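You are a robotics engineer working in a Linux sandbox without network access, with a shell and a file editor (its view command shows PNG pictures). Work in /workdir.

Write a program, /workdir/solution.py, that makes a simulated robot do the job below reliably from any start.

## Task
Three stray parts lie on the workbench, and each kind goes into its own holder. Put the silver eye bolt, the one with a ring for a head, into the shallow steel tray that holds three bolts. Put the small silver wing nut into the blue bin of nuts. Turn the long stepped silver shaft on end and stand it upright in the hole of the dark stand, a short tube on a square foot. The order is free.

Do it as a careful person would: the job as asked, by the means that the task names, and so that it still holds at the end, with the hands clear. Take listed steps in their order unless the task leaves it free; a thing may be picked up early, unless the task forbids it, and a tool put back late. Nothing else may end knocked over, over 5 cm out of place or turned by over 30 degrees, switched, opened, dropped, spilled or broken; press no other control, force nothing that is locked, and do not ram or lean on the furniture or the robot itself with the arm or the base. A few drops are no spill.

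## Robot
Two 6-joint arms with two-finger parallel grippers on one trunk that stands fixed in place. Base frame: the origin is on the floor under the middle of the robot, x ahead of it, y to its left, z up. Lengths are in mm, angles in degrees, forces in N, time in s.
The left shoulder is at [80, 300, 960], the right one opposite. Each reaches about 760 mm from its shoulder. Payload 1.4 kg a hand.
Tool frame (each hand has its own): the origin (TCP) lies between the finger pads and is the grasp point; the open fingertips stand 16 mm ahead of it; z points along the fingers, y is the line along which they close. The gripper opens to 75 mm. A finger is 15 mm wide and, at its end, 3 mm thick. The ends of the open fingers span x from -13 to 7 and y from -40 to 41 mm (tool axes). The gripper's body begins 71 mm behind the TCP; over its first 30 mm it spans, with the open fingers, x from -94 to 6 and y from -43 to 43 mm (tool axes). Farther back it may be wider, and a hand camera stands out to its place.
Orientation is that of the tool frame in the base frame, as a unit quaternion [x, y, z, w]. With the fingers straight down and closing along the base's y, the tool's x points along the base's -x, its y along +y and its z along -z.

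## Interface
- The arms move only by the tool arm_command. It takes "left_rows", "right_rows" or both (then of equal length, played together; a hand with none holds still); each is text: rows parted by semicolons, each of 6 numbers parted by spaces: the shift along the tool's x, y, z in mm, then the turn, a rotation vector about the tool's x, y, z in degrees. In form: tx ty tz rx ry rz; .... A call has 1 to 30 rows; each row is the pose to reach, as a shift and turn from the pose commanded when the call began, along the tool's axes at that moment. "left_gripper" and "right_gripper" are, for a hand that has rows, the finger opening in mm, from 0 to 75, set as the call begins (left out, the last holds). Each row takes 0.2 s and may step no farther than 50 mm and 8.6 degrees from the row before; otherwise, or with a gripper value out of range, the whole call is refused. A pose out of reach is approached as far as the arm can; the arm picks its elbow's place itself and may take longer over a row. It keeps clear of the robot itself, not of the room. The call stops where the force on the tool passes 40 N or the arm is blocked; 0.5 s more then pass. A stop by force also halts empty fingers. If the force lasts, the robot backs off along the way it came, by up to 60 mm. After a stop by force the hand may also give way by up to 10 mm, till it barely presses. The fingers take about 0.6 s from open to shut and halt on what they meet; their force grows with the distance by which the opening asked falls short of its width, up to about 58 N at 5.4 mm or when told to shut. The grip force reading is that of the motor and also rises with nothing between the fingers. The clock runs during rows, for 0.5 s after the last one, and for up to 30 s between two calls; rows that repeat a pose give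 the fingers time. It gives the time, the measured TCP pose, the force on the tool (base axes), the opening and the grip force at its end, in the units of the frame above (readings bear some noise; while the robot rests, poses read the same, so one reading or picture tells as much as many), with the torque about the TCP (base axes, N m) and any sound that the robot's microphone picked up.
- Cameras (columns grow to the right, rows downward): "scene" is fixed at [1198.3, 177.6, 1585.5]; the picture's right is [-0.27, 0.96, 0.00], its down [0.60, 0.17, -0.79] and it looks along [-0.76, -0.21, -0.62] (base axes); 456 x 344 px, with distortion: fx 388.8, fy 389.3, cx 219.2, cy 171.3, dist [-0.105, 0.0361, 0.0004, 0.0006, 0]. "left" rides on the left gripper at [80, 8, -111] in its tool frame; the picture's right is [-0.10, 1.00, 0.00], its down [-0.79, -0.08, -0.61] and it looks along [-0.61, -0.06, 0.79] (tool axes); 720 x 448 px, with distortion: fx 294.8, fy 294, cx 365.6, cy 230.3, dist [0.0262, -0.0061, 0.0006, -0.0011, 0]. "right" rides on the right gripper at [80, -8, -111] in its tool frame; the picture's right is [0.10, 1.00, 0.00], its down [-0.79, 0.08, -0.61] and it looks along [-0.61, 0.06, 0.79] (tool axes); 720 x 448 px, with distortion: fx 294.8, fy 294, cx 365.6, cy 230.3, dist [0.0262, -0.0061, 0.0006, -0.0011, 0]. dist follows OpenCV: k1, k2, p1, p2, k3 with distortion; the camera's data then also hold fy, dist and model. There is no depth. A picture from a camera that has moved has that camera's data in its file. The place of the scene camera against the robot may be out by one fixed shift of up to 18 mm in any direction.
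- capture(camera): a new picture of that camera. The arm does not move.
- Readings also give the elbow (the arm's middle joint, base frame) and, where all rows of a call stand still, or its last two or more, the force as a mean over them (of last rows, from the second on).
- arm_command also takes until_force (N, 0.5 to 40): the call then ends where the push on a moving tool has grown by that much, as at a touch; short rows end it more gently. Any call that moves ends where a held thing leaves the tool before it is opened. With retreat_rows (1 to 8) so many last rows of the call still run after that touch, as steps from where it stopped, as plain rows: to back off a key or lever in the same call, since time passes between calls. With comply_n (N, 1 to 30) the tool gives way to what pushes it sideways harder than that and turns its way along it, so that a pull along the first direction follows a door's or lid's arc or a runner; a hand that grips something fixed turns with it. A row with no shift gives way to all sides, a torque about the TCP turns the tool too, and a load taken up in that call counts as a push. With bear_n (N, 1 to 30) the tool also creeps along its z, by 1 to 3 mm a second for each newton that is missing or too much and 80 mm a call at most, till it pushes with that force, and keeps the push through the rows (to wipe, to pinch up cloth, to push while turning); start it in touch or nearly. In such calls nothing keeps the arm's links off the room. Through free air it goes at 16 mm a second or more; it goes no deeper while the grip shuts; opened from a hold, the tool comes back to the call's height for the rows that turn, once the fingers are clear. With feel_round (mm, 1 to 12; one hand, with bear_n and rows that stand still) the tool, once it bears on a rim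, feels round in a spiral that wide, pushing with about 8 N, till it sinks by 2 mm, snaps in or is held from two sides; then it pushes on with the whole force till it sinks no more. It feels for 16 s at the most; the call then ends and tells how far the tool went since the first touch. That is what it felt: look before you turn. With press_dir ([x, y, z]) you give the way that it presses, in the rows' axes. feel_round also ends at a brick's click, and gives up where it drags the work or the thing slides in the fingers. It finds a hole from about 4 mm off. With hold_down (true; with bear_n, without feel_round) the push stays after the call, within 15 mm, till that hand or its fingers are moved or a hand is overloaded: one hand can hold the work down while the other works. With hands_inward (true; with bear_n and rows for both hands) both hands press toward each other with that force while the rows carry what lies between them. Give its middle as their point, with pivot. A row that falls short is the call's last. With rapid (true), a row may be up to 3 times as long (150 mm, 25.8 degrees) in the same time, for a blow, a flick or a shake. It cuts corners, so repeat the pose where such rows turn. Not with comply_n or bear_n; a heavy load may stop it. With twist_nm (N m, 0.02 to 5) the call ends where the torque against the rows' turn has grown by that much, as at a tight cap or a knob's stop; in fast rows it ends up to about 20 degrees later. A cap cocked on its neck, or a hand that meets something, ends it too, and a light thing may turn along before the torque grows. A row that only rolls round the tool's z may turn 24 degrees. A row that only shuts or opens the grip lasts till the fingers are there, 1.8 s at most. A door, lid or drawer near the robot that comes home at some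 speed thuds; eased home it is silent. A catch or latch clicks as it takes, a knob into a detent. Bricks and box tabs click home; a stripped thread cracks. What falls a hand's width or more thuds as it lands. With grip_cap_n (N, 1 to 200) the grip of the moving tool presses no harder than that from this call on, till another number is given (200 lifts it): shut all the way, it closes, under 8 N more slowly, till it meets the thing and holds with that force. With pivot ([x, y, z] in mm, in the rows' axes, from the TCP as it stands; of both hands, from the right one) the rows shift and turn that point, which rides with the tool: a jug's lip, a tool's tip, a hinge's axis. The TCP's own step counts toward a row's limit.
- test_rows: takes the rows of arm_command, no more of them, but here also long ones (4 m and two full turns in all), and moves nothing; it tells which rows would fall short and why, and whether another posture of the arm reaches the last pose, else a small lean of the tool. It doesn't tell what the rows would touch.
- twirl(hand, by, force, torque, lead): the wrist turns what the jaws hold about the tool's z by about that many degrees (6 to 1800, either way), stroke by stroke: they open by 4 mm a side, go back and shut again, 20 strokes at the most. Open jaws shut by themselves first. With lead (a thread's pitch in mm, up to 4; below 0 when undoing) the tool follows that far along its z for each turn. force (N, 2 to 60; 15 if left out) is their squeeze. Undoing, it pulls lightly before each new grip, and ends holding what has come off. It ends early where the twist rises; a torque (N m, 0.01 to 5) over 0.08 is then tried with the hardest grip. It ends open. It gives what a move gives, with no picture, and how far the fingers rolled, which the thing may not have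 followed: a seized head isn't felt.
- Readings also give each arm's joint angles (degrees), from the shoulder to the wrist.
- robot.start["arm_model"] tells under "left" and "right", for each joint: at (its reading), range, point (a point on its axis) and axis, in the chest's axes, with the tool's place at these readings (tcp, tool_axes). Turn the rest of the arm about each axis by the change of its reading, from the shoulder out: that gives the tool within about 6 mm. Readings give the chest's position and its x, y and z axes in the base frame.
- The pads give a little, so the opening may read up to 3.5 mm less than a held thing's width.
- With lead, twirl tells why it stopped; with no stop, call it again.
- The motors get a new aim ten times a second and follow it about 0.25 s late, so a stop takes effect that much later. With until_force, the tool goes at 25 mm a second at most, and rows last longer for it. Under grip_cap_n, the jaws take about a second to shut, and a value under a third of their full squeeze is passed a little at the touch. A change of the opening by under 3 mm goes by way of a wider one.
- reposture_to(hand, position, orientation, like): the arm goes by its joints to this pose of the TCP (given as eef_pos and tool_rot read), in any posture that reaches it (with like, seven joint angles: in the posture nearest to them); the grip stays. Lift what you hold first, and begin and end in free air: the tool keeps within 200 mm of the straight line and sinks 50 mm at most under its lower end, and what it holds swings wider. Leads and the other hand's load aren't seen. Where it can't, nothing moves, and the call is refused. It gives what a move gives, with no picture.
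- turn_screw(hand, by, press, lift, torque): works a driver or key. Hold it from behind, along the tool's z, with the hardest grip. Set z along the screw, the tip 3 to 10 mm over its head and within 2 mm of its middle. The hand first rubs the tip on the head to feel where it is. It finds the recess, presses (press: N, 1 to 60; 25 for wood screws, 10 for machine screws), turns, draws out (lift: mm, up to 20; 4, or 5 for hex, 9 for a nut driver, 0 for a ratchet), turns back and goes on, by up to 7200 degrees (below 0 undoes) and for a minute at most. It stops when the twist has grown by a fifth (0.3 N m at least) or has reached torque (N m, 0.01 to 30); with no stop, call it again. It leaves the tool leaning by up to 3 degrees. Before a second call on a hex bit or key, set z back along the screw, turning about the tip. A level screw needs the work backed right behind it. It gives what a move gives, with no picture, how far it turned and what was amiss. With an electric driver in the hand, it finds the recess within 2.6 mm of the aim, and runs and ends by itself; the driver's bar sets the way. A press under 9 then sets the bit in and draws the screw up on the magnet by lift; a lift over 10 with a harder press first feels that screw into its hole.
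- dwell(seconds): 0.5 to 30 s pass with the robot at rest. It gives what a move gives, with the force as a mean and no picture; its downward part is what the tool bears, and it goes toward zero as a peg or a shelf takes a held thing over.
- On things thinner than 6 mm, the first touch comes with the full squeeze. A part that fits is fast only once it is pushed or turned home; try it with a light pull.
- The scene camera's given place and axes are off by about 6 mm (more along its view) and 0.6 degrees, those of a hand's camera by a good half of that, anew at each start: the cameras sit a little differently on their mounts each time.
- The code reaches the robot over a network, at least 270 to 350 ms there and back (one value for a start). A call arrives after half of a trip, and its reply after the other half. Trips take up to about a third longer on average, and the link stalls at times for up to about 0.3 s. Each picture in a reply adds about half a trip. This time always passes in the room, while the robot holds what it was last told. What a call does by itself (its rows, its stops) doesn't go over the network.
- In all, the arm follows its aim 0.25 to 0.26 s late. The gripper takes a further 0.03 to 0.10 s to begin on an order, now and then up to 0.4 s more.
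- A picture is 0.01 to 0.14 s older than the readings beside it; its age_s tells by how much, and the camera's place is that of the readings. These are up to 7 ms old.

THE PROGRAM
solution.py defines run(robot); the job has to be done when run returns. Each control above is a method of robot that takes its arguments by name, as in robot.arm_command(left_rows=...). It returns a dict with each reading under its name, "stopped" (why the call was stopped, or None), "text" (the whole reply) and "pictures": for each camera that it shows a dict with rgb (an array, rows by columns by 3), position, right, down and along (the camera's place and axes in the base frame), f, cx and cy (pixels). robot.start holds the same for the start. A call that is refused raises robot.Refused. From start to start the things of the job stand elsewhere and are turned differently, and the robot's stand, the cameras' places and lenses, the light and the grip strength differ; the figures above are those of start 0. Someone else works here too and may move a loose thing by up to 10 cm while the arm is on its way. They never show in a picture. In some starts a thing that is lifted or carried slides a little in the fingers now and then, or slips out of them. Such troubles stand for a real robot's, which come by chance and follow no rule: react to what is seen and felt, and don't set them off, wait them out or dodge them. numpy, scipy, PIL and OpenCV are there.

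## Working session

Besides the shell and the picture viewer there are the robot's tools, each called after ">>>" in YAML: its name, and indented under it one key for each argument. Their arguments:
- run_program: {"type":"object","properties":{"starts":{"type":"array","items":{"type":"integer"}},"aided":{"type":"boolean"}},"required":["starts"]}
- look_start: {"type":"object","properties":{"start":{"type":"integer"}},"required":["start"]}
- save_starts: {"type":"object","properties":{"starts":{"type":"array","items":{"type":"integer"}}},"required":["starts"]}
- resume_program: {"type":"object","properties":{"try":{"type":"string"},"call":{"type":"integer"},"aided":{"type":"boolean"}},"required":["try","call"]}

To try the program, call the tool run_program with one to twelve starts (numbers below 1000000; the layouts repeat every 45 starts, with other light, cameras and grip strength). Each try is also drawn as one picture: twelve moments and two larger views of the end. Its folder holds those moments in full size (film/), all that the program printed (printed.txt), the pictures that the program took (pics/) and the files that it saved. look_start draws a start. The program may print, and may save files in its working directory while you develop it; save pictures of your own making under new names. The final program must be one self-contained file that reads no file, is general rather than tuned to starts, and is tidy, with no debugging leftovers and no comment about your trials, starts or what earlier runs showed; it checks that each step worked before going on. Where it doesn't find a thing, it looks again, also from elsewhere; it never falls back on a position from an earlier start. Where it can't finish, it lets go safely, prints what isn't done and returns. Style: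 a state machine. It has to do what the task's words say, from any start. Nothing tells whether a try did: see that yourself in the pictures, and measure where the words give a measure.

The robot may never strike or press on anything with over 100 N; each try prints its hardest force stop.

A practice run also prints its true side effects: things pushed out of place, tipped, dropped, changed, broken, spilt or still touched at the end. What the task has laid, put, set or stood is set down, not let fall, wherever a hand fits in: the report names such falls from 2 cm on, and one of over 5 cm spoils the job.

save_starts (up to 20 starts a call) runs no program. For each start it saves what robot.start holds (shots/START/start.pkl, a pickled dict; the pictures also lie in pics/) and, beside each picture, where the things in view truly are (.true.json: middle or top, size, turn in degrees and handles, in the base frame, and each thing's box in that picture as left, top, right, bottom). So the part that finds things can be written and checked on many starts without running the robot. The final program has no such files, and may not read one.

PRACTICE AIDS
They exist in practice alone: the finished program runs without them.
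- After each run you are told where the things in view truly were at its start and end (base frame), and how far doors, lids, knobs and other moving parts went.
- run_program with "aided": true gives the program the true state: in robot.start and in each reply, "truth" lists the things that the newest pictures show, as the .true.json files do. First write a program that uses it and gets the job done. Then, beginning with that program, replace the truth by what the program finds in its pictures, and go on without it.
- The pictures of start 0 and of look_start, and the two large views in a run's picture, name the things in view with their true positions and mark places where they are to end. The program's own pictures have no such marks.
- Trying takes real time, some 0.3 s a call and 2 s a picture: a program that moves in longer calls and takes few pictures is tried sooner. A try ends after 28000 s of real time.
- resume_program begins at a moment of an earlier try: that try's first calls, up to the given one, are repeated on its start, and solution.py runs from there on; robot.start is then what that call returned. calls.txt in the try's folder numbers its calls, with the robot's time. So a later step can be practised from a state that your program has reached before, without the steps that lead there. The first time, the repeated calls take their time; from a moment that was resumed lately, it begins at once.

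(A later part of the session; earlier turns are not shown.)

```bash
cd /workdir && cat src/30_views.py src/40_things.py
```

```text
# ---------------------------------------------------------------- pictures and calibration

def camera_frame(picture):
    axes = np.array([picture["right"], picture["down"], picture["along"]]).T
    return Frame(picture["position"], spin(spin_of(axes)))


def bench_grid(area, step, height=0.0):
    x, y = np.meshgrid(np.arange(area[0], area[1], step), np.arange(area[2], area[3], step), indexing="ij")
    return np.stack([x, y, np.full(x.shape, BENCH + height)], -1).astype(np.float32)


def meet_bench(camera, rays):
    rays = rays @ np.swapaxes(camera.axes, -1, -2)
    origin = camera.origin[..., None, :]
    return origin + rays * (BENCH - origin[..., 2:]) / rays[..., 2:]


class View:
    """A picture, the pose of its camera, what in it the robot covers and what looks like the bench's wood."""

    def __init__(self, picture, camera, arm=None, q=None, robot_balls=()):
        self.camera, self.arm, self.q = camera, arm, q
        self.focal = np.array([picture["f"], picture["fy"]], np.float32)
        self.middle = np.array([picture["cx"], picture["cy"]], np.float32)
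        self.lens = [float(value) for value in picture["dist"]]
        self.rgb = np.asarray(picture["rgb"], np.uint8)
        self.size = np.array(self.rgb.shape[1::-1])
        self.tied = False
        self.depth = self.robot_depth(robot_balls)
        self.wood = self.find_wood()

    def pixel(self, rays):
        depth = np.maximum(rays[..., 2], 1e-3)
        x, y = rays[..., 0] / depth, rays[..., 1] / depth
        square = np.minimum(x * x + y * y, 3.0)
        k1, k2, p1, p2, k3 = self.lens
        gain = 1 + square * (k1 + square * (k2 + square * k3))
        bent = np.stack([x * gain + 2 * p1 * x * y + p2 * (square + 2 * x * x),
                         y * gain + p1 * (square + 2 * y * y) + 2 * p2 * x * y], -1)
        return np.clip(bent * self.focal + self.middle, -3000, 3000)

    def rays_to(self, points):
        return (points - self.camera.origin.astype(points.dtype)) @ self.camera.axes.astype(points.dtype)

    def project(self, points):
        return self.pixel(self.rays_to(points))

    def robot_depth(self, robot_balls):
        """How far the robot is at each pixel, in steps of 5 mm; 255 where it is not in the picture."""
        depth = np.full(self.rgb.shape[:2], 255, np.uint8)
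        balls = [(ray, radius) for middles, radii in robot_balls for ray, radius in zip(self.rays_to(middles), radii)]
        for ray, radius in sorted(balls, key=lambda ball: -ball[0][2]):
            if ray[2] > max(radius + 10, 0.5 * length(ray)):
                middle = tuple(int(value) for value in self.pixel(ray))
                cv2.circle(depth, middle, int(radius * self.focal[0] / ray[2]) + 2, min(int(ray[2] / 5), 254), -1)
        return cv2.morphologyEx(depth, cv2.MORPH_OPEN, np.ones((9, 9), np.uint8))

    def shows(self, points):
        """Whether points lie in the picture and not behind the robot."""
        rays = self.rays_to(points)
        pixels = self.pixel(rays).astype(int)
        inside = np.clip(pixels, 2, self.size - 3)
        depth = self.depth[inside[..., 1], inside[..., 0]]
        return (rays[..., 2] > 0) & (pixels == inside).all(-1) & ((depth == 255) | (rays[..., 2] / 5 < depth))

    def sample(self, image, points):
        """Values of an image at a two-dimensional array of points; zero outside the picture."""
        return cv2.remap(image, self.project(points).astype(np.float32), None, cv2.INTER_LINEAR)

    def find_wood(self):
        colour = np.log(blur(self.rgb.astype(np.float32), 1.0) + 8)
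        red, green, blue = cv2.split(colour)
        hue = np.dstack([red - green, green - blue, colour.mean(-1)])
        probe = self.sample(hue, bench_grid(AREA, 8)).reshape(-1, 3)
        probe = probe[(probe[:, 0] + probe[:, 1] > 0.12) & (probe[:, 0] < 0.35) & (probe[:, 2] > 4.5)]
        if len(probe) < 20:
            return np.zeros_like(self.depth)
        usual = np.median(probe, 0)
        warmth = hue[..., :2] @ usual[:2] / (usual[:2] @ usual[:2])
        tint = hue[..., :2] @ np.array([usual[1], -usual[0]]) / length(usual[:2])
        wood = (warmth > 0.5) & (warmth < 1.8) & (abs(tint) < 0.06) & (hue[..., 2] > usual[2] - 0.9)
        wood = cv2.morphologyEx(wood.astype(np.uint8), cv2.MORPH_CLOSE, np.ones((3, 3), np.uint8))
        wood = cv2.morphologyEx(wood, cv2.MORPH_OPEN, np.ones((7, 7), np.uint8))
        return cv2.erode(wood, np.ones((5, 5), np.uint8), borderValue=0)

    def grain(self, step, sigma):
        """The wood's grain as seen from straight above, and where it is seen."""
        points = bench_grid(AREA, step)
        *colours, wood = cv2.split(self.sample(np.dstack([self.rgb, self.wood]).astype(np.float32), points))
        grey = np.log(sum(colours) / 3 + 8)
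        seen = ((wood > 0.99) & (self.camera.origin[2] - BENCH > 0.25 * length(self.rays_to(points))))
        seen = seen.astype(np.float32)
        fine, coarse = (blur(grey * seen, s / step) / (blur(seen, s / step) + 1e-4) for s in (sigma, 4 * sigma))
        return np.tanh((fine - coarse) / 0.04) * seen, seen


def match_patches(first, second, step, half, reach):
    """Bench points of the first grain picture and where they show in the second."""
    (grain, seen), (other, other_seen) = first, second
    half, reach = int(half / step), int(reach / step)
    other = cv2.copyMakeBorder(other, reach, reach, reach, reach, cv2.BORDER_CONSTANT, value=0) + 1e-4
    box = (2 * half + 1, 2 * half + 1)
    usable = (cv2.blur(seen, box) > 0.65) & (cv2.blur(other_seen, box) > 0.4)
    places = [(i, j) for i in range(half, grain.shape[0] - half, int(18 / step))
              for j in range(half, grain.shape[1] - half, int(18 / step)) if usable[i, j]]
    found = []
    for i, j in places[::len(places) // 160 + 1]:
        window = other[i - half:i + half + 2 * reach + 1, j - half:j + half + 2 * reach + 1]
        score = cv2.matchTemplate(window, grain[i - half:i + half + 1, j - half:j + half + 1], cv2.TM_CCORR_NORMED)
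        u, v = np.unravel_index(score.argmax(), score.shape)
        if score[u, v] > 0.4 and 0 < u < 2 * reach and 0 < v < 2 * reach:
            du, dv = ((c - a) / (4 * b - 2 * a - 2 * c + 1e-9) for a, b, c in (score[u - 1:u + 2, v], score[u, v - 1:v + 2]))
            found.append((i, j, i + u + du - reach, j + v + dv - reach))
    found = np.array(found, float).reshape(-1, 2, 2) * step + (AREA[0], AREA[2])
    return found[:, 0].copy(), found[:, 1].copy()


def tie(view, other, reach):
    """Rays of two views that meet the same bench points, or None if the grain does not match."""
    view = copy.copy(view)
    guess = view.camera
    for step, sigma, half, reach, tolerance in ((2, 2.0, 30, reach, 5.0), (1, 1.5, 20, 10, 2.0), (1, 1.2, 16, 4, 1.2)):
        here, there = match_patches(view.grain(step, sigma), other.grain(step, sigma), step, half, reach)
        if len(here) < 10:
            return None
        if step > 1:
            agree = cv2.estimateAffine2D(here, there, ransacReprojThreshold=tolerance)[1]
        else:
            agree = cv2.findHomography(here, there, cv2.RANSAC, tolerance)[1]
        if agree is None or agree.sum() < 10:
            return None
        here, there = (np.c_[points, np.full(len(points), BENCH)][agree.ravel() > 0] for points in (here, there))
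        rays = view.rays_to(here)

        def misfit(change):
            return np.r_[(meet_bench(guess.nudged(change), rays) - there).ravel() * 2 / tolerance,
                         change / (15, 15, 15, 5, 5, 5)]

        view.camera = guess.nudged(least_squares(misfit, np.zeros(6), loss="soft_l1", max_nfev=15).x)
    return (rays, other.rays_to(there)) if len(rays) >= 15 and agree.mean() > 0.5 else None


FINGERTIPS = np.array([[3.7, -39.6, 16.0], [3.7, 39.6, 16.0]])


def find_fingertips(views):
    """Pixels of the two open fingertips: the tops of what stays dark in all of a hand's pictures."""
    brightest = np.max([blur(view.rgb.max(-1).astype(np.float32), 0.6) for view in views], 0)
    expected = views[0].pixel(views[0].arm.camera.inverse().place(FINGERTIPS))
    tips = []
    for u, v in expected.astype(int):
        window = cv2.resize(brightest[v - 25:v + 45, u - 35:u + 35], None, fx=4, fy=4)
        dark = (window < 1.3 * np.percentile(window, 12) + 22).astype(np.uint8)
        count, labels = cv2.connectedComponents(cv2.morphologyEx(dark, cv2.MORPH_OPEN, np.ones((7, 7), np.uint8)))
        if not labels[-1].any():
            return None
        rows, columns = np.nonzero(labels == 1 + np.bincount(labels[-1])[1:].argmax())
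        depth = (rows - rows.min()) / 4
        if not (20 < np.sum(depth < 6) / 16 < 55 and 170 < np.sum(depth < 20) / 16 < 330):
            return None
        tips.append(((columns[depth < 1.5].mean() - 1.5) / 4 + u - 35, (rows.min() - 1.5) / 4 + v - 25))
    apart = np.diff(tips - expected, axis=0)[0]
    return np.array(tips) if abs(apart[0]) < 10 and abs(apart[1]) < 3.5 else None


class Calibration:
    """Adjusts all camera poses and the arms' errors together, so that the grain agrees."""

    def __init__(self, arms, scene):
        self.arms = list(arms)
        self.scene, self.scene_given = scene, scene.camera
        self.views = [scene]
        self.ties = []

    def add(self, view, fingers_open):
        """Ties a hand's picture to the scene camera's and to those that overlap it most."""
        seen = view.grain(4, 4)[1]
        earlier = sorted(self.views[1:], key=lambda other: -np.sum(seen * other.seen))
        view.seen, view.fingers_open = seen, fingers_open
        settled = sum(other.arm is view.arm for other in earlier) > 1
        for other in earlier[:2] + ([] if settled else [self.scene]):
            rays = tie(view, other, 24 if settled else 70)
            if rays is not None:
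                self.ties.append((len(self.views), self.views.index(other), *rays))
                view.tied = True
        if view.tied:
            self.views.append(view)
            own = [other for other in self.views if other.arm is view.arm and other.fingers_open]
            tips = find_fingertips(own) if own and fingers_open else None
            if tips is not None:
                view.arm.fingertips = tips
            self.adjust()

    def adjust(self):
        count = len(self.views)
        size = len(Arm.USUAL)
        for _ in range(4):
            normal = np.zeros((6 * count + 2 * size,) * 2)
            pull = np.zeros(len(normal))
            for misfit, index, robust in self.terms():
                now = misfit(np.zeros(len(index)))
                slope = np.array([misfit(step) - now for step in np.eye(len(index)) * 1e-3]) * 1e3
                weighted = slope / np.sqrt(1 + (now * robust) ** 2)
                normal[np.ix_(index, index)] += weighted @ slope.T
                pull[index] -= weighted @ now
            change = np.linalg.solve(normal, pull)
            for view, step in zip(self.views, change[:6 * count].reshape(-1, 6)):
                view.camera = view.camera.nudged(step)
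            for arm, step in zip(self.arms, change[6 * count:].reshape(2, -1)):
                arm.errors = arm.errors + step
            if abs(change).max() < 0.3:
                break

    def terms(self):
        """Each misfit as a function of a change, the change's place among all, and its robustness."""
        def pose(i):
            return np.arange(6 * i, 6 * i + 6)

        def errors(arm):
            return 6 * len(self.views) + len(Arm.USUAL) * self.arms.index(arm) + np.arange(len(Arm.USUAL))

        for i, j, rays, other_rays in self.ties:
            def grain(change):
                first, second = self.views[i].camera.nudged(change[:6]), self.views[j].camera.nudged(change[6:])
                here, there = meet_bench(first, rays), meet_bench(second, other_rays)
                far = np.hypot(length(here - first.origin), length(there - second.origin))
                return ((here - there)[:, :2] / (0.002 * far[:, None])).ravel()
            yield grain, np.r_[pose(i), pose(j)], 2.0

        for i, view in enumerate(self.views[1:], 1):
            def carried(change):
                now = view.arm.errors + change[6:]
                camera = view.arm.true_tool(view.q, now) @ view.arm.seat(now)
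                return camera.change_to(view.camera.nudged(change[:6])) / (0.9, 0.9, 0.7, 0.12, 0.12, 0.12)
            yield carried, np.r_[pose(i), errors(view.arm)], 0.5

        def fixed(change):
            return self.scene_given.change_to(self.scene.camera.nudged(change)) / (12, 12, 12, 0.6, 0.6, 0.6)
        yield fixed, pose(0), 0.0

        for arm in self.arms:
            def usual(change):
                misfit = (arm.errors + change - Arm.USUAL) / Arm.SPREAD
                if arm.fingertips is None:
                    return misfit
                view = next(view for view in self.views if view.arm is arm)
                tips = view.pixel(arm.seat(arm.errors + change).inverse().place(FINGERTIPS))
                return np.r_[misfit, (tips - arm.fingertips).ravel() / 0.6]
            yield usual, errors(arm), 0.0
# ---------------------------------------------------------------- finding things

SEARCHED = (430, 920, -500, 420)
BLURS = (3.5, 1.6, 0.7)


@dataclass(eq=False)
class Thing:
    shape: Shape
    pose: Frame
    match: float = 0.0
    views: tuple = ()

    @property
    def centre(self):
        return self.pose.place(np.array([self.shape.centre], float))[..., 0, :]

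    @property
    def balls(self):
        return self.pose.place(self.shape.balls[:, :3]), self.shape.balls[:, 3]

    def at(self, frame):
        """The thing, whose pose is given in a frame, in the base frame."""
        return Thing(self.shape, frame @ self.pose)

    def distance(self, points):
        return self.shape.distance((points - self.pose.origin) @ self.pose.axes)

    def hides(self, points, eye):
        return self.shape.hides(*((place - self.pose.origin) @ self.pose.axes for place in (points, eye)))


@lru_cache(maxsize=10)
def materials(view):
    """For each pixel: how unlike the bench it is, and how like each colour of the things."""
    colour = np.log(blur(view.rgb.astype(np.float32), 0.7) + 8)
    tone = np.dstack([colour.mean(-1), colour[..., 0] - colour[..., 2], np.ones(view.wood.shape, np.float32)])
    known = cv2.resize(tone * view.wood[..., None], None, fx=0.25, fy=0.25, interpolation=cv2.INTER_AREA)
    bench = cv2.resize(blur(known, 7) + 1e-3 * known.mean((0, 1)) + 1e-9, tuple(view.size))
    darker, cooler = (bench[..., i] / bench[..., 2] - tone[..., i] for i in (0, 1))
    glare = cv2.morphologyEx((view.rgb.min(-1) > 215).astype(np.uint8), cv2.MORPH_OPEN, np.ones((7, 7), np.uint8))
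    strange = np.clip(np.hypot(darker / 0.4, cooler / 0.2) * 1.5 - 0.5, 0, 1) * (1 - glare)
    strange = cv2.morphologyEx(strange, cv2.MORPH_CLOSE, np.ones((3, 3), np.uint8))
    blue = np.clip((-tone[..., 1] - 0.25) / 0.2, 0, 1)
    grey = (1 - blue) * np.clip((0.2 + cooler) / 0.15, 0, 1)
    images = {"strange": strange, "blue": blue, "steel": grey * np.clip((1.9 - darker) / 0.5, 0, 1),
              "dark": grey * np.clip((darker - 0.5) / 0.3, 0, 1)}
    return {name: (1 + 254 * image).astype(np.uint8) * (view.depth == 255) for name, image in images.items()}


@lru_cache(maxsize=10)
def edge_fields(view):
    """The picture's edges as unit vectors of twice their normal's angle, for each of BLURS."""
    colour = np.log(blur(view.rgb.astype(np.float32), 0.7) + 12)
    tone = np.dstack([colour.mean(-1), colour[..., 0] - colour[..., 2]])
    across, down = cv2.Sobel(tone, -1, 1, 0, scale=1 / 8), cv2.Sobel(tone, -1, 0, 1, scale=1 / 8)
    field = np.dstack([(across ** 2 - down ** 2).sum(-1), (2 * across * down).sum(-1)])
    field /= cv2.dilate(length(field), np.ones((3, 3), np.uint8))[..., None] + 0.04 ** 2
    return [(np.tanh(blur(field, sigma) * max(1, 0.7 * sigma)) * 127).astype(np.int8) for sigma in BLURS]


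def contour(thing, view, others=()):
    """The points of a thing's outline that a view sees, in the thing's frame; their normals; the share seen."""
    eye = (view.camera.origin - thing.pose.origin) @ thing.pose.axes
    places, along, radius = np.split(thing.shape.outline, [3, 6], 1)
    normal = np.cross(along, places - eye)
    points = places + normal / length(normal)[:, None] * radius
    facing = ~thing.shape.hides(points, eye)
    points, along = points[facing], along[facing]
    placed = thing.pose.place(points)
    shown = view.shows(placed)
    for other in others:
        shown &= ~other.hides(placed, view.camera.origin)
    step = view.project(thing.pose.place(points + along)[shown]) - view.project(placed[shown])
    angle = 2 * np.arctan2(step[:, 0], -step[:, 1])
    return points[shown], np.stack([np.cos(angle), np.sin(angle)], -1) * length(step)[:, None], shown.mean()


def slide(pose, change):
    """A pose moved in the plane of the bench by x, y and yaw."""
    return Frame(pose.origin + change * (1, 1, 0), turn(2, change[..., 2]) @ pose.axes)


def fit(thing, views, others=(), stages=(0, 1, 2), move=slide, spread=None):
    """Moves a thing till its outline lies on the edges in the views; match tells how well it does in the best two."""
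    views = tuple(view for view in views if contour(thing, view, others)[2] > 0.3)
    spread = np.array([6, 6, 480 / max(thing.shape.reach, 30)] if spread is None else spread)
    count = len(spread)
    for stage in stages:
        probes = move(thing.pose, np.vstack([np.zeros(count), np.eye(count)]))
        terms = []
        for view in views:
            points, normals = contour(thing, view, others)[:2]
            pixels = view.project(probes.place(points)).astype(np.float32).reshape(count + 1, -1)
            if len(points) > 5:
                field = edge_fields(view)[stage].astype(np.float32)
                terms.append((field, pixels[0], pixels[1:] - pixels[0], normals.ravel().astype(np.float32) / 127))
        if not terms:
            return Thing(thing.shape, thing.pose)
        sizes = np.array([length(term[3].reshape(-1, 2)).sum() * 127 for term in terms])

        def responses(changes):
            return np.array([
                cv2.remap(field, (start + changes.astype(np.float32) @ slope).reshape(len(changes), -1, 2), None,
                          cv2.INTER_LINEAR).reshape(len(changes), -1) @ normals for field, start, slope, normals in terms])

        def cost(changes):
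            return 0.002 * ((changes / spread) ** 2).sum(-1) - responses(changes).sum(0) / sizes.sum()

        tries = np.stack(table(*[np.linspace(-1, 1, 5 if count == 3 else 3)] * count), -1) * spread / 2.5 ** stage
        change = evolve(cost, tries, spread / 2.5 ** stage / 2, count, 4, 15)[0]
        match = np.sort(responses(change[None])[:, 0] / sizes)[-2:].mean()
        thing = Thing(thing.shape, move(thing.pose, change), float(match), views)
    return thing


def lean(pose, change):
    """The upright shaft's pose, shifted by x, y and z and leant about its foot."""
    change = np.concatenate([change, 0 * change[..., :1]], -1)
    return (pose @ SHAFT_FOOT).nudged(change) @ SHAFT_FOOT.inverse()


def fit_upright(shaft, views):
    return fit(shaft, views, (), (0, 1, 2), lean, (5, 5, 5, 2, 2))


def fit_held(held, tool, views, shifts, angles):
    """The best match for a part that may have slid along the tool's x and z and turned about its y."""
    def slip(pose, change):
        x, z, angle = np.moveaxis(change, -1, 0)
        return tool @ Frame(np.stack([x, 0 * x, z], -1), turn(1, angle)) @ tool.inverse() @ pose

    starts = [Thing(held.shape, slip(tool @ held.pose, change)) for change in np.stack(table(shifts, 0, angles), -1)]
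    found = sorted((fit(part, views, (), (0,), slip, (8, 8, 6)) for part in starts), key=lambda part: -part.match)
    return max((fit(part, views, (), (1, 2), slip, (8, 8, 6)) for part in found[:4]), key=lambda part: part.match)


def anchored(view, thing):
    """A copy of a view whose camera is moved so that it sees a thing exactly at its known place."""
    view = copy.copy(view)
    view.camera = thing.pose @ fit(thing, [view], (), (1, 2)).pose.inverse() @ view.camera
    return view


def candidates(shape, views, others, area, count=16):
    """Places where the views leave room for a thing: none sees wood through it, but some do around it."""
    step = 3.0 if shape.reach > 60 else 2.0
    reach = np.arange(-int(shape.reach / step) - 5, int(shape.reach / step) + 6) * step
    yaws = np.arange(0, shape.period, np.clip(600 / shape.reach, 6, 20))
    points = bench_grid(area, step)
    score = np.zeros((len(yaws),) + points.shape[:2], np.float32)
    for level, section in shape.levels:
        points[..., 2] = BENCH + level
        strange, colour = (np.array([view.sample(materials(view)[name], points) for view in views])
                           for name in ("strange", shape.colour))
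        solid = (strange.sum(0, np.float32) / 255 / np.maximum((strange > 0).sum(0, np.float32), 1)) ** 2
        free = np.ones_like(solid)
        for other in others:
            free *= other.distance(points - (0, 0, level - other.shape.levels[0][1])) > 3
        body, around = solid * colour.max(0) / 255 * free, solid * free
        for sheet, yaw in zip(score, yaws):
            x, y = np.meshgrid(reach, reach, indexing="ij")
            gap = shape.distance(np.stack([x, y, np.full_like(x, section)], -1) @ turn(2, yaw))
            inside, band = gap <= 0, (gap > 2) & (gap < 9)
            sheet += cv2.filter2D(body, -1, inside / inside.sum()) - cv2.filter2D(around, -1, band / band.sum())
    found = []
    for _ in range(count):
        k, i, j = np.unravel_index(score.argmax(), score.shape)
        if score[k, i, j] < 0.15 * len(shape.levels):
            break
        found.append(Thing(shape, on_bench(*points[i, j, :2], yaws[k]), score[k, i, j]))
        alike = abs((yaws - yaws[k] + shape.period / 2) % shape.period - shape.period / 2) < 25
        near = int(max(8, shape.reach / 5) / step)
        score[alike, max(i - near, 0):i + near + 1, max(j - near, 0):j + near + 1] = 0
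    return found


def find(shapes, views, others=(), area=SEARCHED):
    """The best match for a thing anywhere in an area of the bench, or None."""
    found = [fit(thing, views, (), (0, 1)) for shape in shapes for thing in candidates(shape, views, others, area)]
    found = [fit(thing, views, others, (1, 2)) for thing in sorted(found, key=lambda thing: -thing.match)[:4]]
    return max(found, key=lambda thing: thing.match, default=None)


def scan(shape, box, views, count):
    """The best matches for a shape on the floor of the tray or bin, found by trying it all over."""
    x, y = table(*[np.arange(11 - half, half - 9, 3) for half in box.shape.floor[:2]])
    yaws = np.arange(0, shape.period, np.clip(450 / shape.reach, 10, 20))
    poses = box.pose @ Frame(np.c_[x, y, x * 0 + box.shape.floor[2]], turn(2, yaws)[:, None])
    middles = Thing(shape, poses[0]).centre
    views = [view for view in views if view.arm is not None]
    score, weight = np.zeros(poses.origin.shape[:2]), 0.3
    for view in views:
        seen = view.shows(middles) & ~box.hides(middles, view.camera.origin)
        if seen.any():
            field = edge_fields(view)[1].astype(np.float32) / 127
            seen = seen * 250 / length(view.camera.origin - box.pose.origin)
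            weight += seen
            typical = np.flatnonzero(seen)[length(middles[seen > 0] - middles[seen > 0].mean(0)).argmin()]
            for sheet, row in zip(score, poses):
                points, normals = contour(Thing(shape, row[typical]), view)[:2]
                if len(points) > 5:
                    sheet += (view.sample(field, row.place(points)) * normals).sum((1, 2)) / length(normals).sum() * seen
    places, radii = Thing(shape, box.pose.inverse() @ poses).balls
    score *= (abs(places[..., :2]) + radii[:, None] < box.shape.floor[:2]).all((-1, -2)) / weight
    found = []
    while len(found) < count and score.max() > 0.05:
        best = np.unravel_index(score.argmax(), score.shape)
        found.append(fit(Thing(shape, poses[best]), views, [box], (1, 2)))
        score[:, Thing(shape, poses[best]).distance(middles) < 9] = 0
    return sorted(found, key=lambda thing: -thing.match)


def contents(box, views):
    shape, most = CONTENTS[box.shape]
    return [thing for thing in scan(shape, box, views, most + 3)[:most] if thing.match > shape.least_match]


class Bench:
    """How far each place is from the bench's edge and from things of no known shape."""

    STEP = 4

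    def __init__(self, views, things):
        points = bench_grid(SEARCHED, self.STEP)
        strange = np.array([view.sample(materials(view)["strange"], points) for view in views])
        for image, view in zip(strange, views):
            for thing in things:
                image[thing.hides(points, view.camera.origin)] = 0
        free = ((strange > 0) & (strange < 128)).sum(0) >= np.maximum(0.4 * (strange > 0).sum(0), 1)
        for thing in things:
            free |= thing.distance(points + (0, 0, thing.shape.levels[0][1])) < 14
        free = cv2.morphologyEx(free.astype(np.uint8), cv2.MORPH_CLOSE, np.ones((5, 5), np.uint8))
        free = cv2.copyMakeBorder(free, 1, 1, 1, 1, cv2.BORDER_CONSTANT, value=0)
        inner, outer = (cv2.distanceTransform(mask, cv2.DIST_L2, 5) for mask in (free, 1 - free))
        self.room = (inner - outer) * self.STEP

    def margin(self, points):
        cells = ((points[..., 1::-1] - SEARCHED[2::-2]) / self.STEP + 1).astype(np.float32)
        return cv2.remap(self.room, cells, None, cv2.INTER_LINEAR, borderMode=cv2.BORDER_REPLICATE)
```

```bash
cd /workdir && cat src/50_plan.py src/60_motion.py src/65_world.py
```

```text
# ---------------------------------------------------------------- planning

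@dataclass(eq=False)
class Pinch:
    """How a lying part may be gripped across its length, and which grips suit its job best."""
    opening: float
    widths: tuple
    along: tuple
    bite: float
    askew: float
    bank: float = 0.0
    ideal: tuple = ((8, 0, 28, 0), (8, 180, 28, 0))

    @property
    def ranges(self):
        return [self.along, (-90, 270), (-35, 50), (-self.bank, self.bank)]

    @property
    def loose(self):
        return self.widths[1] + 6


PINCHES = {"eye bolt": Pinch(40, (4, 10), (5, 16), 12, 30), "wing nut": Pinch(44, (7, 16), (0, 0), 9, 32),
           "shaft": Pinch(46, (23, 38), (-10, 3), 1, 2, 10, ((2, 180, -8, 0), (2, 180, -8, -3)))}
SHAFT_END = Pinch(42, (21, 28), (58, 80), 2, 3, 15)
HOLDERS = {"eye bolt": "tray", "wing nut": "bin", "shaft": "stand"}
HOLE_BOTTOM, HOLE_DEPTH = 8.0, 40.0
SOUND = 8.0


def attitude(heading, tilt, bank=0.0):
    """Axes of a tool that points down, tilted towards a heading and banked about it."""
    return turn(2, heading) @ turn(0, bank) @ turn(1, 180 - tilt)


def lowest_tip(tools, opening):
    tips = np.array([(x, side * (opening / 2 + 2), 16) for x in (-8, 5.5) for side in (1, -1)])
    return tools.place(tips)[..., 2].min(-1)


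def raised(frames, heights):
    return frames.shifted(np.multiply.outer(heights, UP))


def shortfall(value, wanted, unit):
    return (np.maximum(wanted - value, 0) / unit) ** 2


def upright(stand, heading, height):
    """Poses of the shaft with its round end at a height over the bottom of the stand's hole."""
    hole = Frame(stand.pose.origin, turn(2, heading) @ turn(1, 90))
    return raised(hole, HOLE_BOTTOM + height) @ SHAFT_FOOT.inverse()


def grip_poses(part, pinch, choice):
    """Tool poses for choices of place along a part, heading, tilt and bank; the part in the tool; the cost."""
    along, heading, tilt, bank = np.moveaxis(choice, -1, 0)
    along, bank = np.clip(along, *pinch.along), np.clip(bank, -pinch.bank, pinch.bank)
    straight = np.round(heading / 180) * 180
    middle = np.stack(np.broadcast_arrays(along, *part.shape.centre[1:]), -1)
    tools = [part.pose @ Frame(middle, attitude(h, tilt, bank)) @ Frame((0, 0, -pinch.bite)) for h in (heading, straight)]
    rise = np.maximum(part.pose.origin[..., 2] - lowest_tip(tools[0], pinch.opening), 0)
    cost = ((heading - straight) / pinch.askew) ** 4 + (tilt / 42) ** 4 + (rise / 4) ** 2 + (bank / 15) ** 2
    return raised(tools[0], rise), Thing(part.shape, raised(tools[1], rise).inverse() @ part.pose), cost


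class Planner:
    """Rates and chooses the poses and paths of one arm among the things and the other arm."""

    def __init__(self, arm, things, other_arm):
        self.arm, self.other_arm = arm, other_arm
        self.obstacles = [Thing(replace(thing.shape, solids=thing.shape.solids[1:]), thing.pose)
                          if thing.shape in CONTENTS else thing for thing in things]
        self.random = np.random.default_rng(0)

    def gaps(self, middles, radii):
        """Distances of balls from the nearest thing, as far as they are small."""
        low = middles[..., 2] - radii < BENCH + 240
        points = middles[low]
        nearest = np.full(len(points), 80.0)
        for thing in self.obstacles:
            near = np.flatnonzero(abs(points[:, 0] - thing.pose.origin[0]) < thing.shape.reach + 45)
            near = near[abs(points[near, 1] - thing.pose.origin[1]) < thing.shape.reach + 45]
            nearest[near] = np.minimum(nearest[near], thing.distance(points[near]))
        gaps = np.full(low.shape, 80.0)
        gaps[low] = nearest
        return gaps - radii

    def strain(self, tools):
        return shortfall(self.arm.slack(self.arm.true_joints(tools)), 7, 2.2)

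    def cost(self, tools, opening, loads=()):
        """Cost of working poses, with loads given as balls, for nearness to things and to the joints' limits."""
        cost = self.strain(tools)
        fair = cost < 12
        middles, radii = self.arm.balls(tools[fair], opening)
        gaps = [np.minimum(self.gaps(middles, radii), middles[..., 2] - BENCH - radii + 14 * (radii < 5))]
        gaps = np.concatenate(gaps + [self.gaps(places[fair], sizes) for places, sizes in loads], -1)
        crowding = shortfall(gaps, 11, 4) + 3 * np.maximum(3 - gaps, 0)
        cost[fair] += np.minimum((crowding ** 3).sum(-1) ** (1 / 3), 100)
        return cost + 100 * ~fair

    def clearance(self, tools, opening, held):
        """Least distance of the arm and its load from the things, the bench and the other arm."""
        middles, radii = self.arm.balls(tools, opening, held)
        gaps = np.minimum(self.gaps(middles, radii), middles[..., 2] - BENCH - radii).min(-1)
        stout, (others, sizes) = (radii > 10) | (radii < 2), self.other_arm
        for other, size in zip(others[(sizes > 10) | (sizes < 2)], sizes[(sizes > 10) | (sizes < 2)]):
            gaps = np.minimum(gaps, (length(middles[..., stout, :] - other) - radii[stout]).min(-1) - size - 15)
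        return gaps

    def scatter(self, ranges, count):
        low, high = np.array(ranges, float).T
        return self.random.uniform(low, high, (count, len(low))), (high - low) / 9

    def taking(self, part, pinch, choice):
        tools, held, cost = grip_poses(part, pinch, choice)
        tips = Arm.HAND[Arm.HAND[:, 3] < 3]
        widths = np.linspace(pinch.widths[0], pinch.opening, 3, endpoint=False)
        closing = [(tools.place(tips[:, :3] + np.outer(tips[:, 4], (0, width, 0))), tips[:, 3]) for width in widths]
        return tools, held, cost + self.cost(tools, pinch.opening, closing)

    def laying(self, held, box, choice):
        """Tool poses that lay a held part into a box, for choices of x, y, heading, tilt, bank and fall."""
        shape, opening = held.shape, PINCHES[held.shape.name].loose
        x, y = np.clip(choice[:, :2], 15 - box.shape.floor[:2], box.shape.floor[:2] - 15).T
        heading, tilt, bank, fall = choice[:, 2:].T
        floor = box.pose.origin[2] + box.shape.floor[2]
        tools = Frame(box.pose.place(np.c_[x, y, x * 0]), attitude(heading, tilt, bank))
        tools = tools.shifted(tools.origin - held.at(tools).centre)
        middles, radii = held.at(tools).balls
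        lowest = np.minimum(lowest_tip(tools, opening) + 2, (middles[..., 2] - radii).min(-1))
        tools = raised(tools, floor + np.maximum(fall, 0) - lowest)
        part = held.at(tools)
        drop = part.centre[:, 2] - floor - shape.centre[2]
        flat = Frame(part.centre - np.outer(drop, UP), turn(2, part.pose.yaw)) @ Frame(-np.array(shape.centre))
        cost = shortfall(-drop, 0, 14) + (bank / 45) ** 2
        return tools, cost + self.cost(tools, opening, [part.balls, Thing(shape, flat).balls])

    def placing(self, held, holder, choice):
        """Tool poses that put a held part into its holder, and their cost."""
        if holder.shape is not STAND:
            return self.laying(held, holder, choice)
        tools = upright(holder, choice[:, 0], 0.0) @ held.pose.inverse()
        return tools, self.cost(tools, PINCHES["shaft"].opening) + self.strain(raised(tools, HOLE_DEPTH + 15))

    def place_choices(self, holder):
        if holder.shape is STAND:
            return self.scatter([(0, 360)], 500)
        x, y = holder.shape.floor[:2] - 15
        return self.scatter([(-x, x), (-y, y), (-130, 130), (-25, 60), (-40, 40), (-20, 40)], 15000)

    def place(self, held, holder, near=None):
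        """The best choice for putting a held part into its holder, anywhere or near a given one, and its cost."""
        tries, spread = self.place_choices(holder)
        if near is not None:
            tries, spread = near + self.random.standard_normal((300, len(near))) * spread / 6, spread / 4
        return evolve(lambda choice: self.placing(held, holder, choice)[1], tries, spread, 9, 20, 20)

    def grips(self, part, pinch):
        """A hundred promising choices of grip, the best first, their spread and their least cost."""
        tries, spread = self.scatter(pinch.ranges, 4000)
        tries[:, 1] = np.round(tries[:, 1] / 180) * 180 + self.random.normal(0, pinch.askew, len(tries))
        spread[1] = pinch.askew / 2
        costs = self.taking(part, pinch, tries)[2]
        return tries[np.argsort(costs)[:100]], spread, costs.min()

    def job(self, part, holder):
        """The best choices of grip and of place for bringing a part to its holder, and their cost."""
        pinch = PINCHES[part.shape.name]

        def whole(choice):
            held, cost = self.taking(part, pinch, choice[:, :4])[1:]
            torque = part.shape.weight * (choice[:, 0] - part.shape.centre[0])
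            return cost + (torque / 60) ** 2 + self.placing(held, holder, choice[:, 4:])[1]

        grips, grip_spread, least = self.grips(part, pinch)
        if least > 5 * SOUND:
            return None, np.inf
        places, spread = self.place_choices(holder)
        which = np.arange(len(places)) % len(grips)
        held, costs = self.taking(part, pinch, grips)[1:]
        costs = costs[which] + self.placing(Thing(part.shape, held.pose[which]), holder, places)[1]
        tries = np.c_[grips[which], places][np.argsort(costs)[:40]]
        return evolve(whole, tries, np.r_[grip_spread, spread], 11, 30, 20)

    def shift(self, part, pinch, taker, bench):
        """The best choices of grip and of x, y and yaw for moving a part to where the taker grips it well."""
        dragged, final = part.shape is SHAFT, PINCHES[part.shape.name]

        def whole(choice):
            held, cost = self.taking(part, pinch, choice[:, :4])[1:]
            there = Thing(part.shape, slide(part.pose, choice[:, 4:]))
            cost += self.cost(there.pose @ held.pose.inverse(), pinch.opening, [there.balls])
            cost += np.min([taker.taking(there, final, np.tile(ideal, (len(choice), 1)))[2] for ideal in final.ideal], 0)
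            middles, radii = there.balls
            cost += shortfall((bench.margin(middles) - radii).min(-1), 25, 8)
            for share in (0.25, 0.5, 0.75) if dragged else ():
                passing = Thing(part.shape, slide(part.pose, choice[:, 4:] * share))
                cost += shortfall(self.gaps(*passing.balls).min(-1), 0, 1)
            return cost + length(choice[:, 4:] * (1, 1, 2)) / (40 if dragged else 200)

        grips, grip_spread, least = self.grips(part, pinch)
        if least > 5 * SOUND:
            return None, np.inf
        moves, spread = self.scatter([(-90, 90), (-120, 120), (-50, 50)] if dragged else [(-150, 150), (-220, 220), (-90, 90)], 2000)
        moves *= self.random.uniform(0.2, 1, (len(moves), 1))
        return evolve(whole, np.c_[np.resize(grips, (len(moves), 4)), moves], np.r_[grip_spread, spread], 9, 15, 20)

    def way_out(self, tool, opening, held, height):
        """Tool poses from a working pose up by a height, along the roomiest of several ways."""
        back, lean = table((0, 0.4, 0.8), (0, 0.06, 0.12, 0.2))
        steps = np.linspace(0, height, 9)[:, None, None]
        outward = (tool.origin - self.arm.base) * (1, 1, 0)
        way = UP + np.outer(back, tool.axes[:, 2] * (1, 1, 0)) / min(tool.axes[2, 2], -0.5)
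        swing = steps * np.outer(lean, np.cross(outward / length(outward), UP))
        tools = Frame(tool.origin + steps * way, spin(swing.reshape(-1, 3)).reshape(9, -1, 3, 3) @ tool.axes)
        cost = self.cost(tools, opening, [] if held is None else [held.at(tools).balls]).mean(0) + lean + 0.2 * abs(back - 0.4)
        return tools[:, cost.argmin()]

    def route(self, start, end, opening, held):
        """Corners of a path between two joint vectors, lifted at the shoulder as far as is needed."""
        lifts = np.stack(table(*[(0, 4, 9, 15, 22, 30)] * 2), -1)
        corners = np.tile([start, start, end, end], (len(lifts), 1, 1))
        corners[:, 1:3, 1] -= lifts
        q = np.concatenate([np.linspace(corners[:, i], corners[:, i + 1], count)[1:] for i, count in enumerate((4, 20, 4))])
        gaps = self.clearance(self.arm.true_tool(q), opening, held)[:-1]
        cost = shortfall(gaps, 35, 8).mean(0) + shortfall(gaps.min(0), 15, 3) + lifts.sum(-1) / 20
        return corners[cost.argmin(), 1:]

    def viewpoint(self, points, distance, slope, earlier, opening, held):
        """A tool pose whose camera sees the points from about that far and steep, unlike earlier views; its cost."""
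        middle = points.mean(0)

        def cameras(choice):
            bearing, steep, far, roll, up, side = choice.T
            sight = turn(2, bearing) @ turn(1, 90 + steep)
            aside = turn(2, roll) @ turn(0, -np.clip(up, 12, 26)) @ turn(1, np.clip(side, -25, 25))
            return Frame(middle - sight[..., 2] * far[:, None], sight @ aside)

        def cost(choice):
            camera = cameras(choice)
            tools = camera @ self.arm.seat().inverse()
            cost = self.strain(tools) + ((choice[:, 1] - slope) / 25) ** 2 + ((choice[:, 2] - distance) / 80) ** 2
            sight = (camera.origin - middle) / abs(choice[:, 2:3])
            for view in earlier:
                cost += 5 * np.exp(4 * (sight @ (view.camera.origin - middle) / length(view.camera.origin - middle) - 1))
            fair = np.argsort(cost)[:400]
            eyes = camera.origin[fair, None]
            hidden = np.any([thing.hides(points + 0 * eyes, eyes) for thing in self.obstacles], 0).mean(-1)
            others, sizes = self.other_arm
            beside = length(np.cross(others - middle, sight[fair, None])) - sizes
            hidden += np.any((beside < 10) & (sight[fair] @ (others - middle).T > 45), -1)
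            cost[fair] += 15 * hidden + shortfall(self.clearance(tools[fair], opening, held), 35, 6) - 1000
            return cost + 1000

        tries, spread = self.scatter([(-130, 130), (10, 88), (distance - 50, distance + 150), (-180, 180), (12, 26), (-25, 25)], 8000)
        choice, least = evolve(cost, tries, spread / 2, 4, 8, 20)
        return cameras(choice[None])[0] @ self.arm.seat().inverse(), least
# ---------------------------------------------------------------- moving

class Stopped(Exception):
    """The robot ended a move early."""


class Hand:
    """Drives one soft arm along joint paths, leading it by what a load pulls it down."""

    STIFFNESS = np.radians([80, 80, 80, 10, 10, 10]) * 1000
    FRICTION = np.array([0.25, 0.7, -0.5, -0.45, -0.35, 0.33])
    MOST_SAG = 65

    def __init__(self, robot, side):
        self.robot, self.side = robot, side
        self.arm = Arm(robot.start, side)
        self.reply = robot.start
        self.command = self.arm.read(self.reply)
        self.goal = self.q
        self.trim = np.zeros(6)
        self.held, self.weight = None, 0.0

    @property
    def q(self):
        return self.arm.joints(self.arm.read(self.reply))

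    @property
    def tool(self):
        return self.arm.true_tool(self.q)

    @property
    def width(self):
        return self.reply[self.side + "_gripper_width"]

    @property
    def balls(self):
        return self.arm.balls(self.tool, self.width)

    def sag(self, q):
        """Degrees by which each joint gives way to the load."""
        if not self.weight:
            return 0.0
        load = Frame(self.held.centre)
        moved = self.arm.tool(q[..., None, :] + 0.01 * np.eye(6)) @ load
        drop = (self.arm.tool(q) @ load).origin[..., 2:] - moved.origin[..., 2]
        return self.weight * drop / np.radians(0.01) / self.STIFFNESS

    def play(self, aims, opening=None):
        """Aims at joint vectors in turn: as rows, or one by one where the load's sag would count as a block."""
        aims = np.clip(aims, self.arm.limits[:, 0] + 0.3, self.arm.limits[:, 1] - 0.3)
        poses = self.arm.tool(aims)
        count = np.argmax(np.r_[length(self.arm.tool(aims + self.sag(aims)).origin - poses.origin) > self.MOST_SAG, True])
        for first in range(0, count, 30):
            self.send_rows(poses[first:min(first + 30, count)], opening)
        for pose in poses[count:]:
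            if length(self.command.change_to(pose)) > 0.01:
                self.send_pose(pose)

    def send_rows(self, poses, opening):
        rows = self.command.inverse() @ poses
        text = "; ".join(" ".join(f"{value:.3f}" for value in row) for row in np.c_[rows.origin, spin_of(rows.axes)])
        grip = {} if opening is None else {self.side + "_gripper": float(opening)}
        self.accept(self.robot.arm_command(**{self.side + "_rows": text}, **grip), poses[-1])

    def send_pose(self, pose):
        self.accept(self.robot.reposture_to(
            hand=self.side, position=pose.origin.tolist(), orientation=Rotation.from_matrix(pose.axes).as_quat().tolist(),
            like=list(self.reply[self.side + "_joint angles"])), pose)

    def accept(self, reply, command):
        self.reply, self.command = reply, command
        if reply["stopped"]:
            self.command, self.goal, self.trim = self.arm.read(reply), self.q, np.zeros(6)
            raise Stopped(reply["stopped"])

    def spaced(self, corners, step):
        """Joint vectors along straight joint moves through the corners, one for each row."""
        rows = []
        for first, second in zip(corners, corners[1:]):
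            tools = self.arm.tool(np.linspace(first, second, 9))
            change = tools[:-1].change_to(tools[1:])
            count = 8 * max(length(change[:, :3]).max() / step, length(change[:, 3:]).max() / min(7, step / 3))
            rows.extend(np.linspace(first, second, int(count) + 2)[1:])
        return np.array(rows)

    def aim(self, q):
        return q + self.trim - self.sag(q)

    def follow(self, path, step=35, opening=None):
        """Moves through joint vectors, about step mm a row."""
        aims = self.spaced([self.arm.joints(self.command), *self.aim(self.spaced([self.goal, *path], step))], step + 5)
        self.goal = path[-1]
        self.play(np.vstack([aims, aims[-1]]), opening)

    def move(self, tools, step=15):
        """Moves through one or more true tool poses."""
        self.follow(self.arm.true_joints(tools).reshape(-1, 6), step)

    def miss(self):
        """Shift and turn from the tool's pose to its goal."""
        return self.arm.tool(self.q).change_to(self.arm.tool(self.goal))

    def correct(self, gain=0.8, share=(1, 1, 1, 0.5, 0.5, 0.5)):
        """Aims further beyond the goal by what the tool misses it."""
        self.trim += gain * (self.arm.joints(self.arm.tool(self.q).nudged(self.miss() * share)) - self.q)

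    def settle(self, tolerance=1.2, tries=4):
        for _ in range(tries):
            if length(self.miss() * (1, 1, 0.4, 0.7, 0.7, 0.7)) < tolerance:
                break
            self.correct()
            self.play(np.tile(self.aim(self.goal), (2, 1)))

    def tremble(self):
        """A dying tremor about the aim, which frees the joints from their friction."""
        self.play(self.aim(self.goal) + np.outer((2.2, -1.9, 1.5, -1.1, 0.6, 0, 0), self.FRICTION))

    def fingers(self, opening):
        self.play(np.tile(self.arm.joints(self.command), (5, 1)), opening)

    def bear(self, weight):
        """Takes up a load's weight or gives it off, without leaving the place."""
        self.weight = weight
        self.follow([self.goal], 20)

    def relax(self):
        """Makes the present pose the goal, so that the arm presses on nothing."""
        self.trim = np.zeros(6)
        self.goal = self.q
        self.follow([self.goal])
# ---------------------------------------------------------------- what is where

SHAPES = {"bin": [BIN], "stand": [STAND], "tray": [TRAY], "shaft": [SHAFT], "eye bolt": [BOLT], "wing nut": [NUT, TOPPLED_NUT]}


def apart(first, second):
    """How far two fits of a thing differ, in mm at its outer end."""
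    return length(first.centre - second.centre) + 0.5 * first.shape.reach * np.radians(abs(first.pose.yaw - second.pose.yaw + 90) % 180 - 90).__abs__()


class World:
    """Takes the pictures and keeps track of the things in them."""

    def __init__(self, robot, hands):
        self.robot, self.hands = robot, hands
        picture = robot.start["pictures"]["scene"]
        scene = View(picture, camera_frame(picture), robot_balls=[hand.balls for hand in hands])
        self.calibration = Calibration([hand.arm for hand in hands], scene)
        self.things, self.inside = {}, {"tray": [], "bin": []}
        self.views, self.bench = [], None

    def look(self, hand=None):
        """A new picture from a hand or else from the scene camera; it also refines all that is known."""
        name = hand.side if hand else "scene"
        picture = self.robot.capture(camera=name)["pictures"][name]
        balls = [each.balls for each in self.hands]
        if hand:
            view = View(picture, hand.tool @ hand.arm.seat(), hand.arm, hand.q, balls)
            if not hand.weight:
                self.calibration.add(view, hand.width > OPEN - 1)
        else:
            view = View(picture, self.calibration.scene.camera, robot_balls=balls)
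        self.views.append(view)
        for old in self.views:
            if not old.tied:
                old.camera = old.arm.true_tool(old.q) @ old.arm.seat() if old.arm else self.calibration.scene.camera
        return view

    def others(self, name):
        return [thing for key, thing in self.things.items() if key != name]

    def obstacles(self, name=None):
        inside = [thing.at(self.things[box].pose) for box, things in self.inside.items() if box in self.things for thing in things]
        return self.others(name) + inside

    def search(self, name, views):
        """Looks for a thing all over the bench in these views; True if it is found."""
        thing = find(SHAPES[name], views, self.others(name))
        log("search", name, thing)
        if thing is None or thing.match < thing.shape.least_match:
            return False
        self.things[name] = thing
        return True

    def refit(self, name, *more):
        thing = self.things[name]
        views = sorted({*thing.views, *more}, key=lambda view: length(view.camera.origin - thing.centre))
        self.things[name] = fit(thing, views[:5], self.others(name), (1, 2))

    def confirm(self, name, view):
        """Whether a view shows a thing at its known place; None if it does not show that place."""
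        if contour(self.things[name], view, self.others(name))[2] < 0.5:
            return None
        self.refit(name)
        known = self.things[name]
        seen = fit(known, [view], self.others(name))
        log("confirm", name, known, seen, apart(known, seen))
        if seen.match < 0.8 * known.shape.least_match or apart(known, seen) > (6 if view.arm else 14):
            return False
        self.refit(name, view)
        return True

    def list_contents(self, name):
        box = self.things[name]
        self.inside[name] = [thing.at(box.pose.inverse()) for thing in contents(box, box.views)]
```

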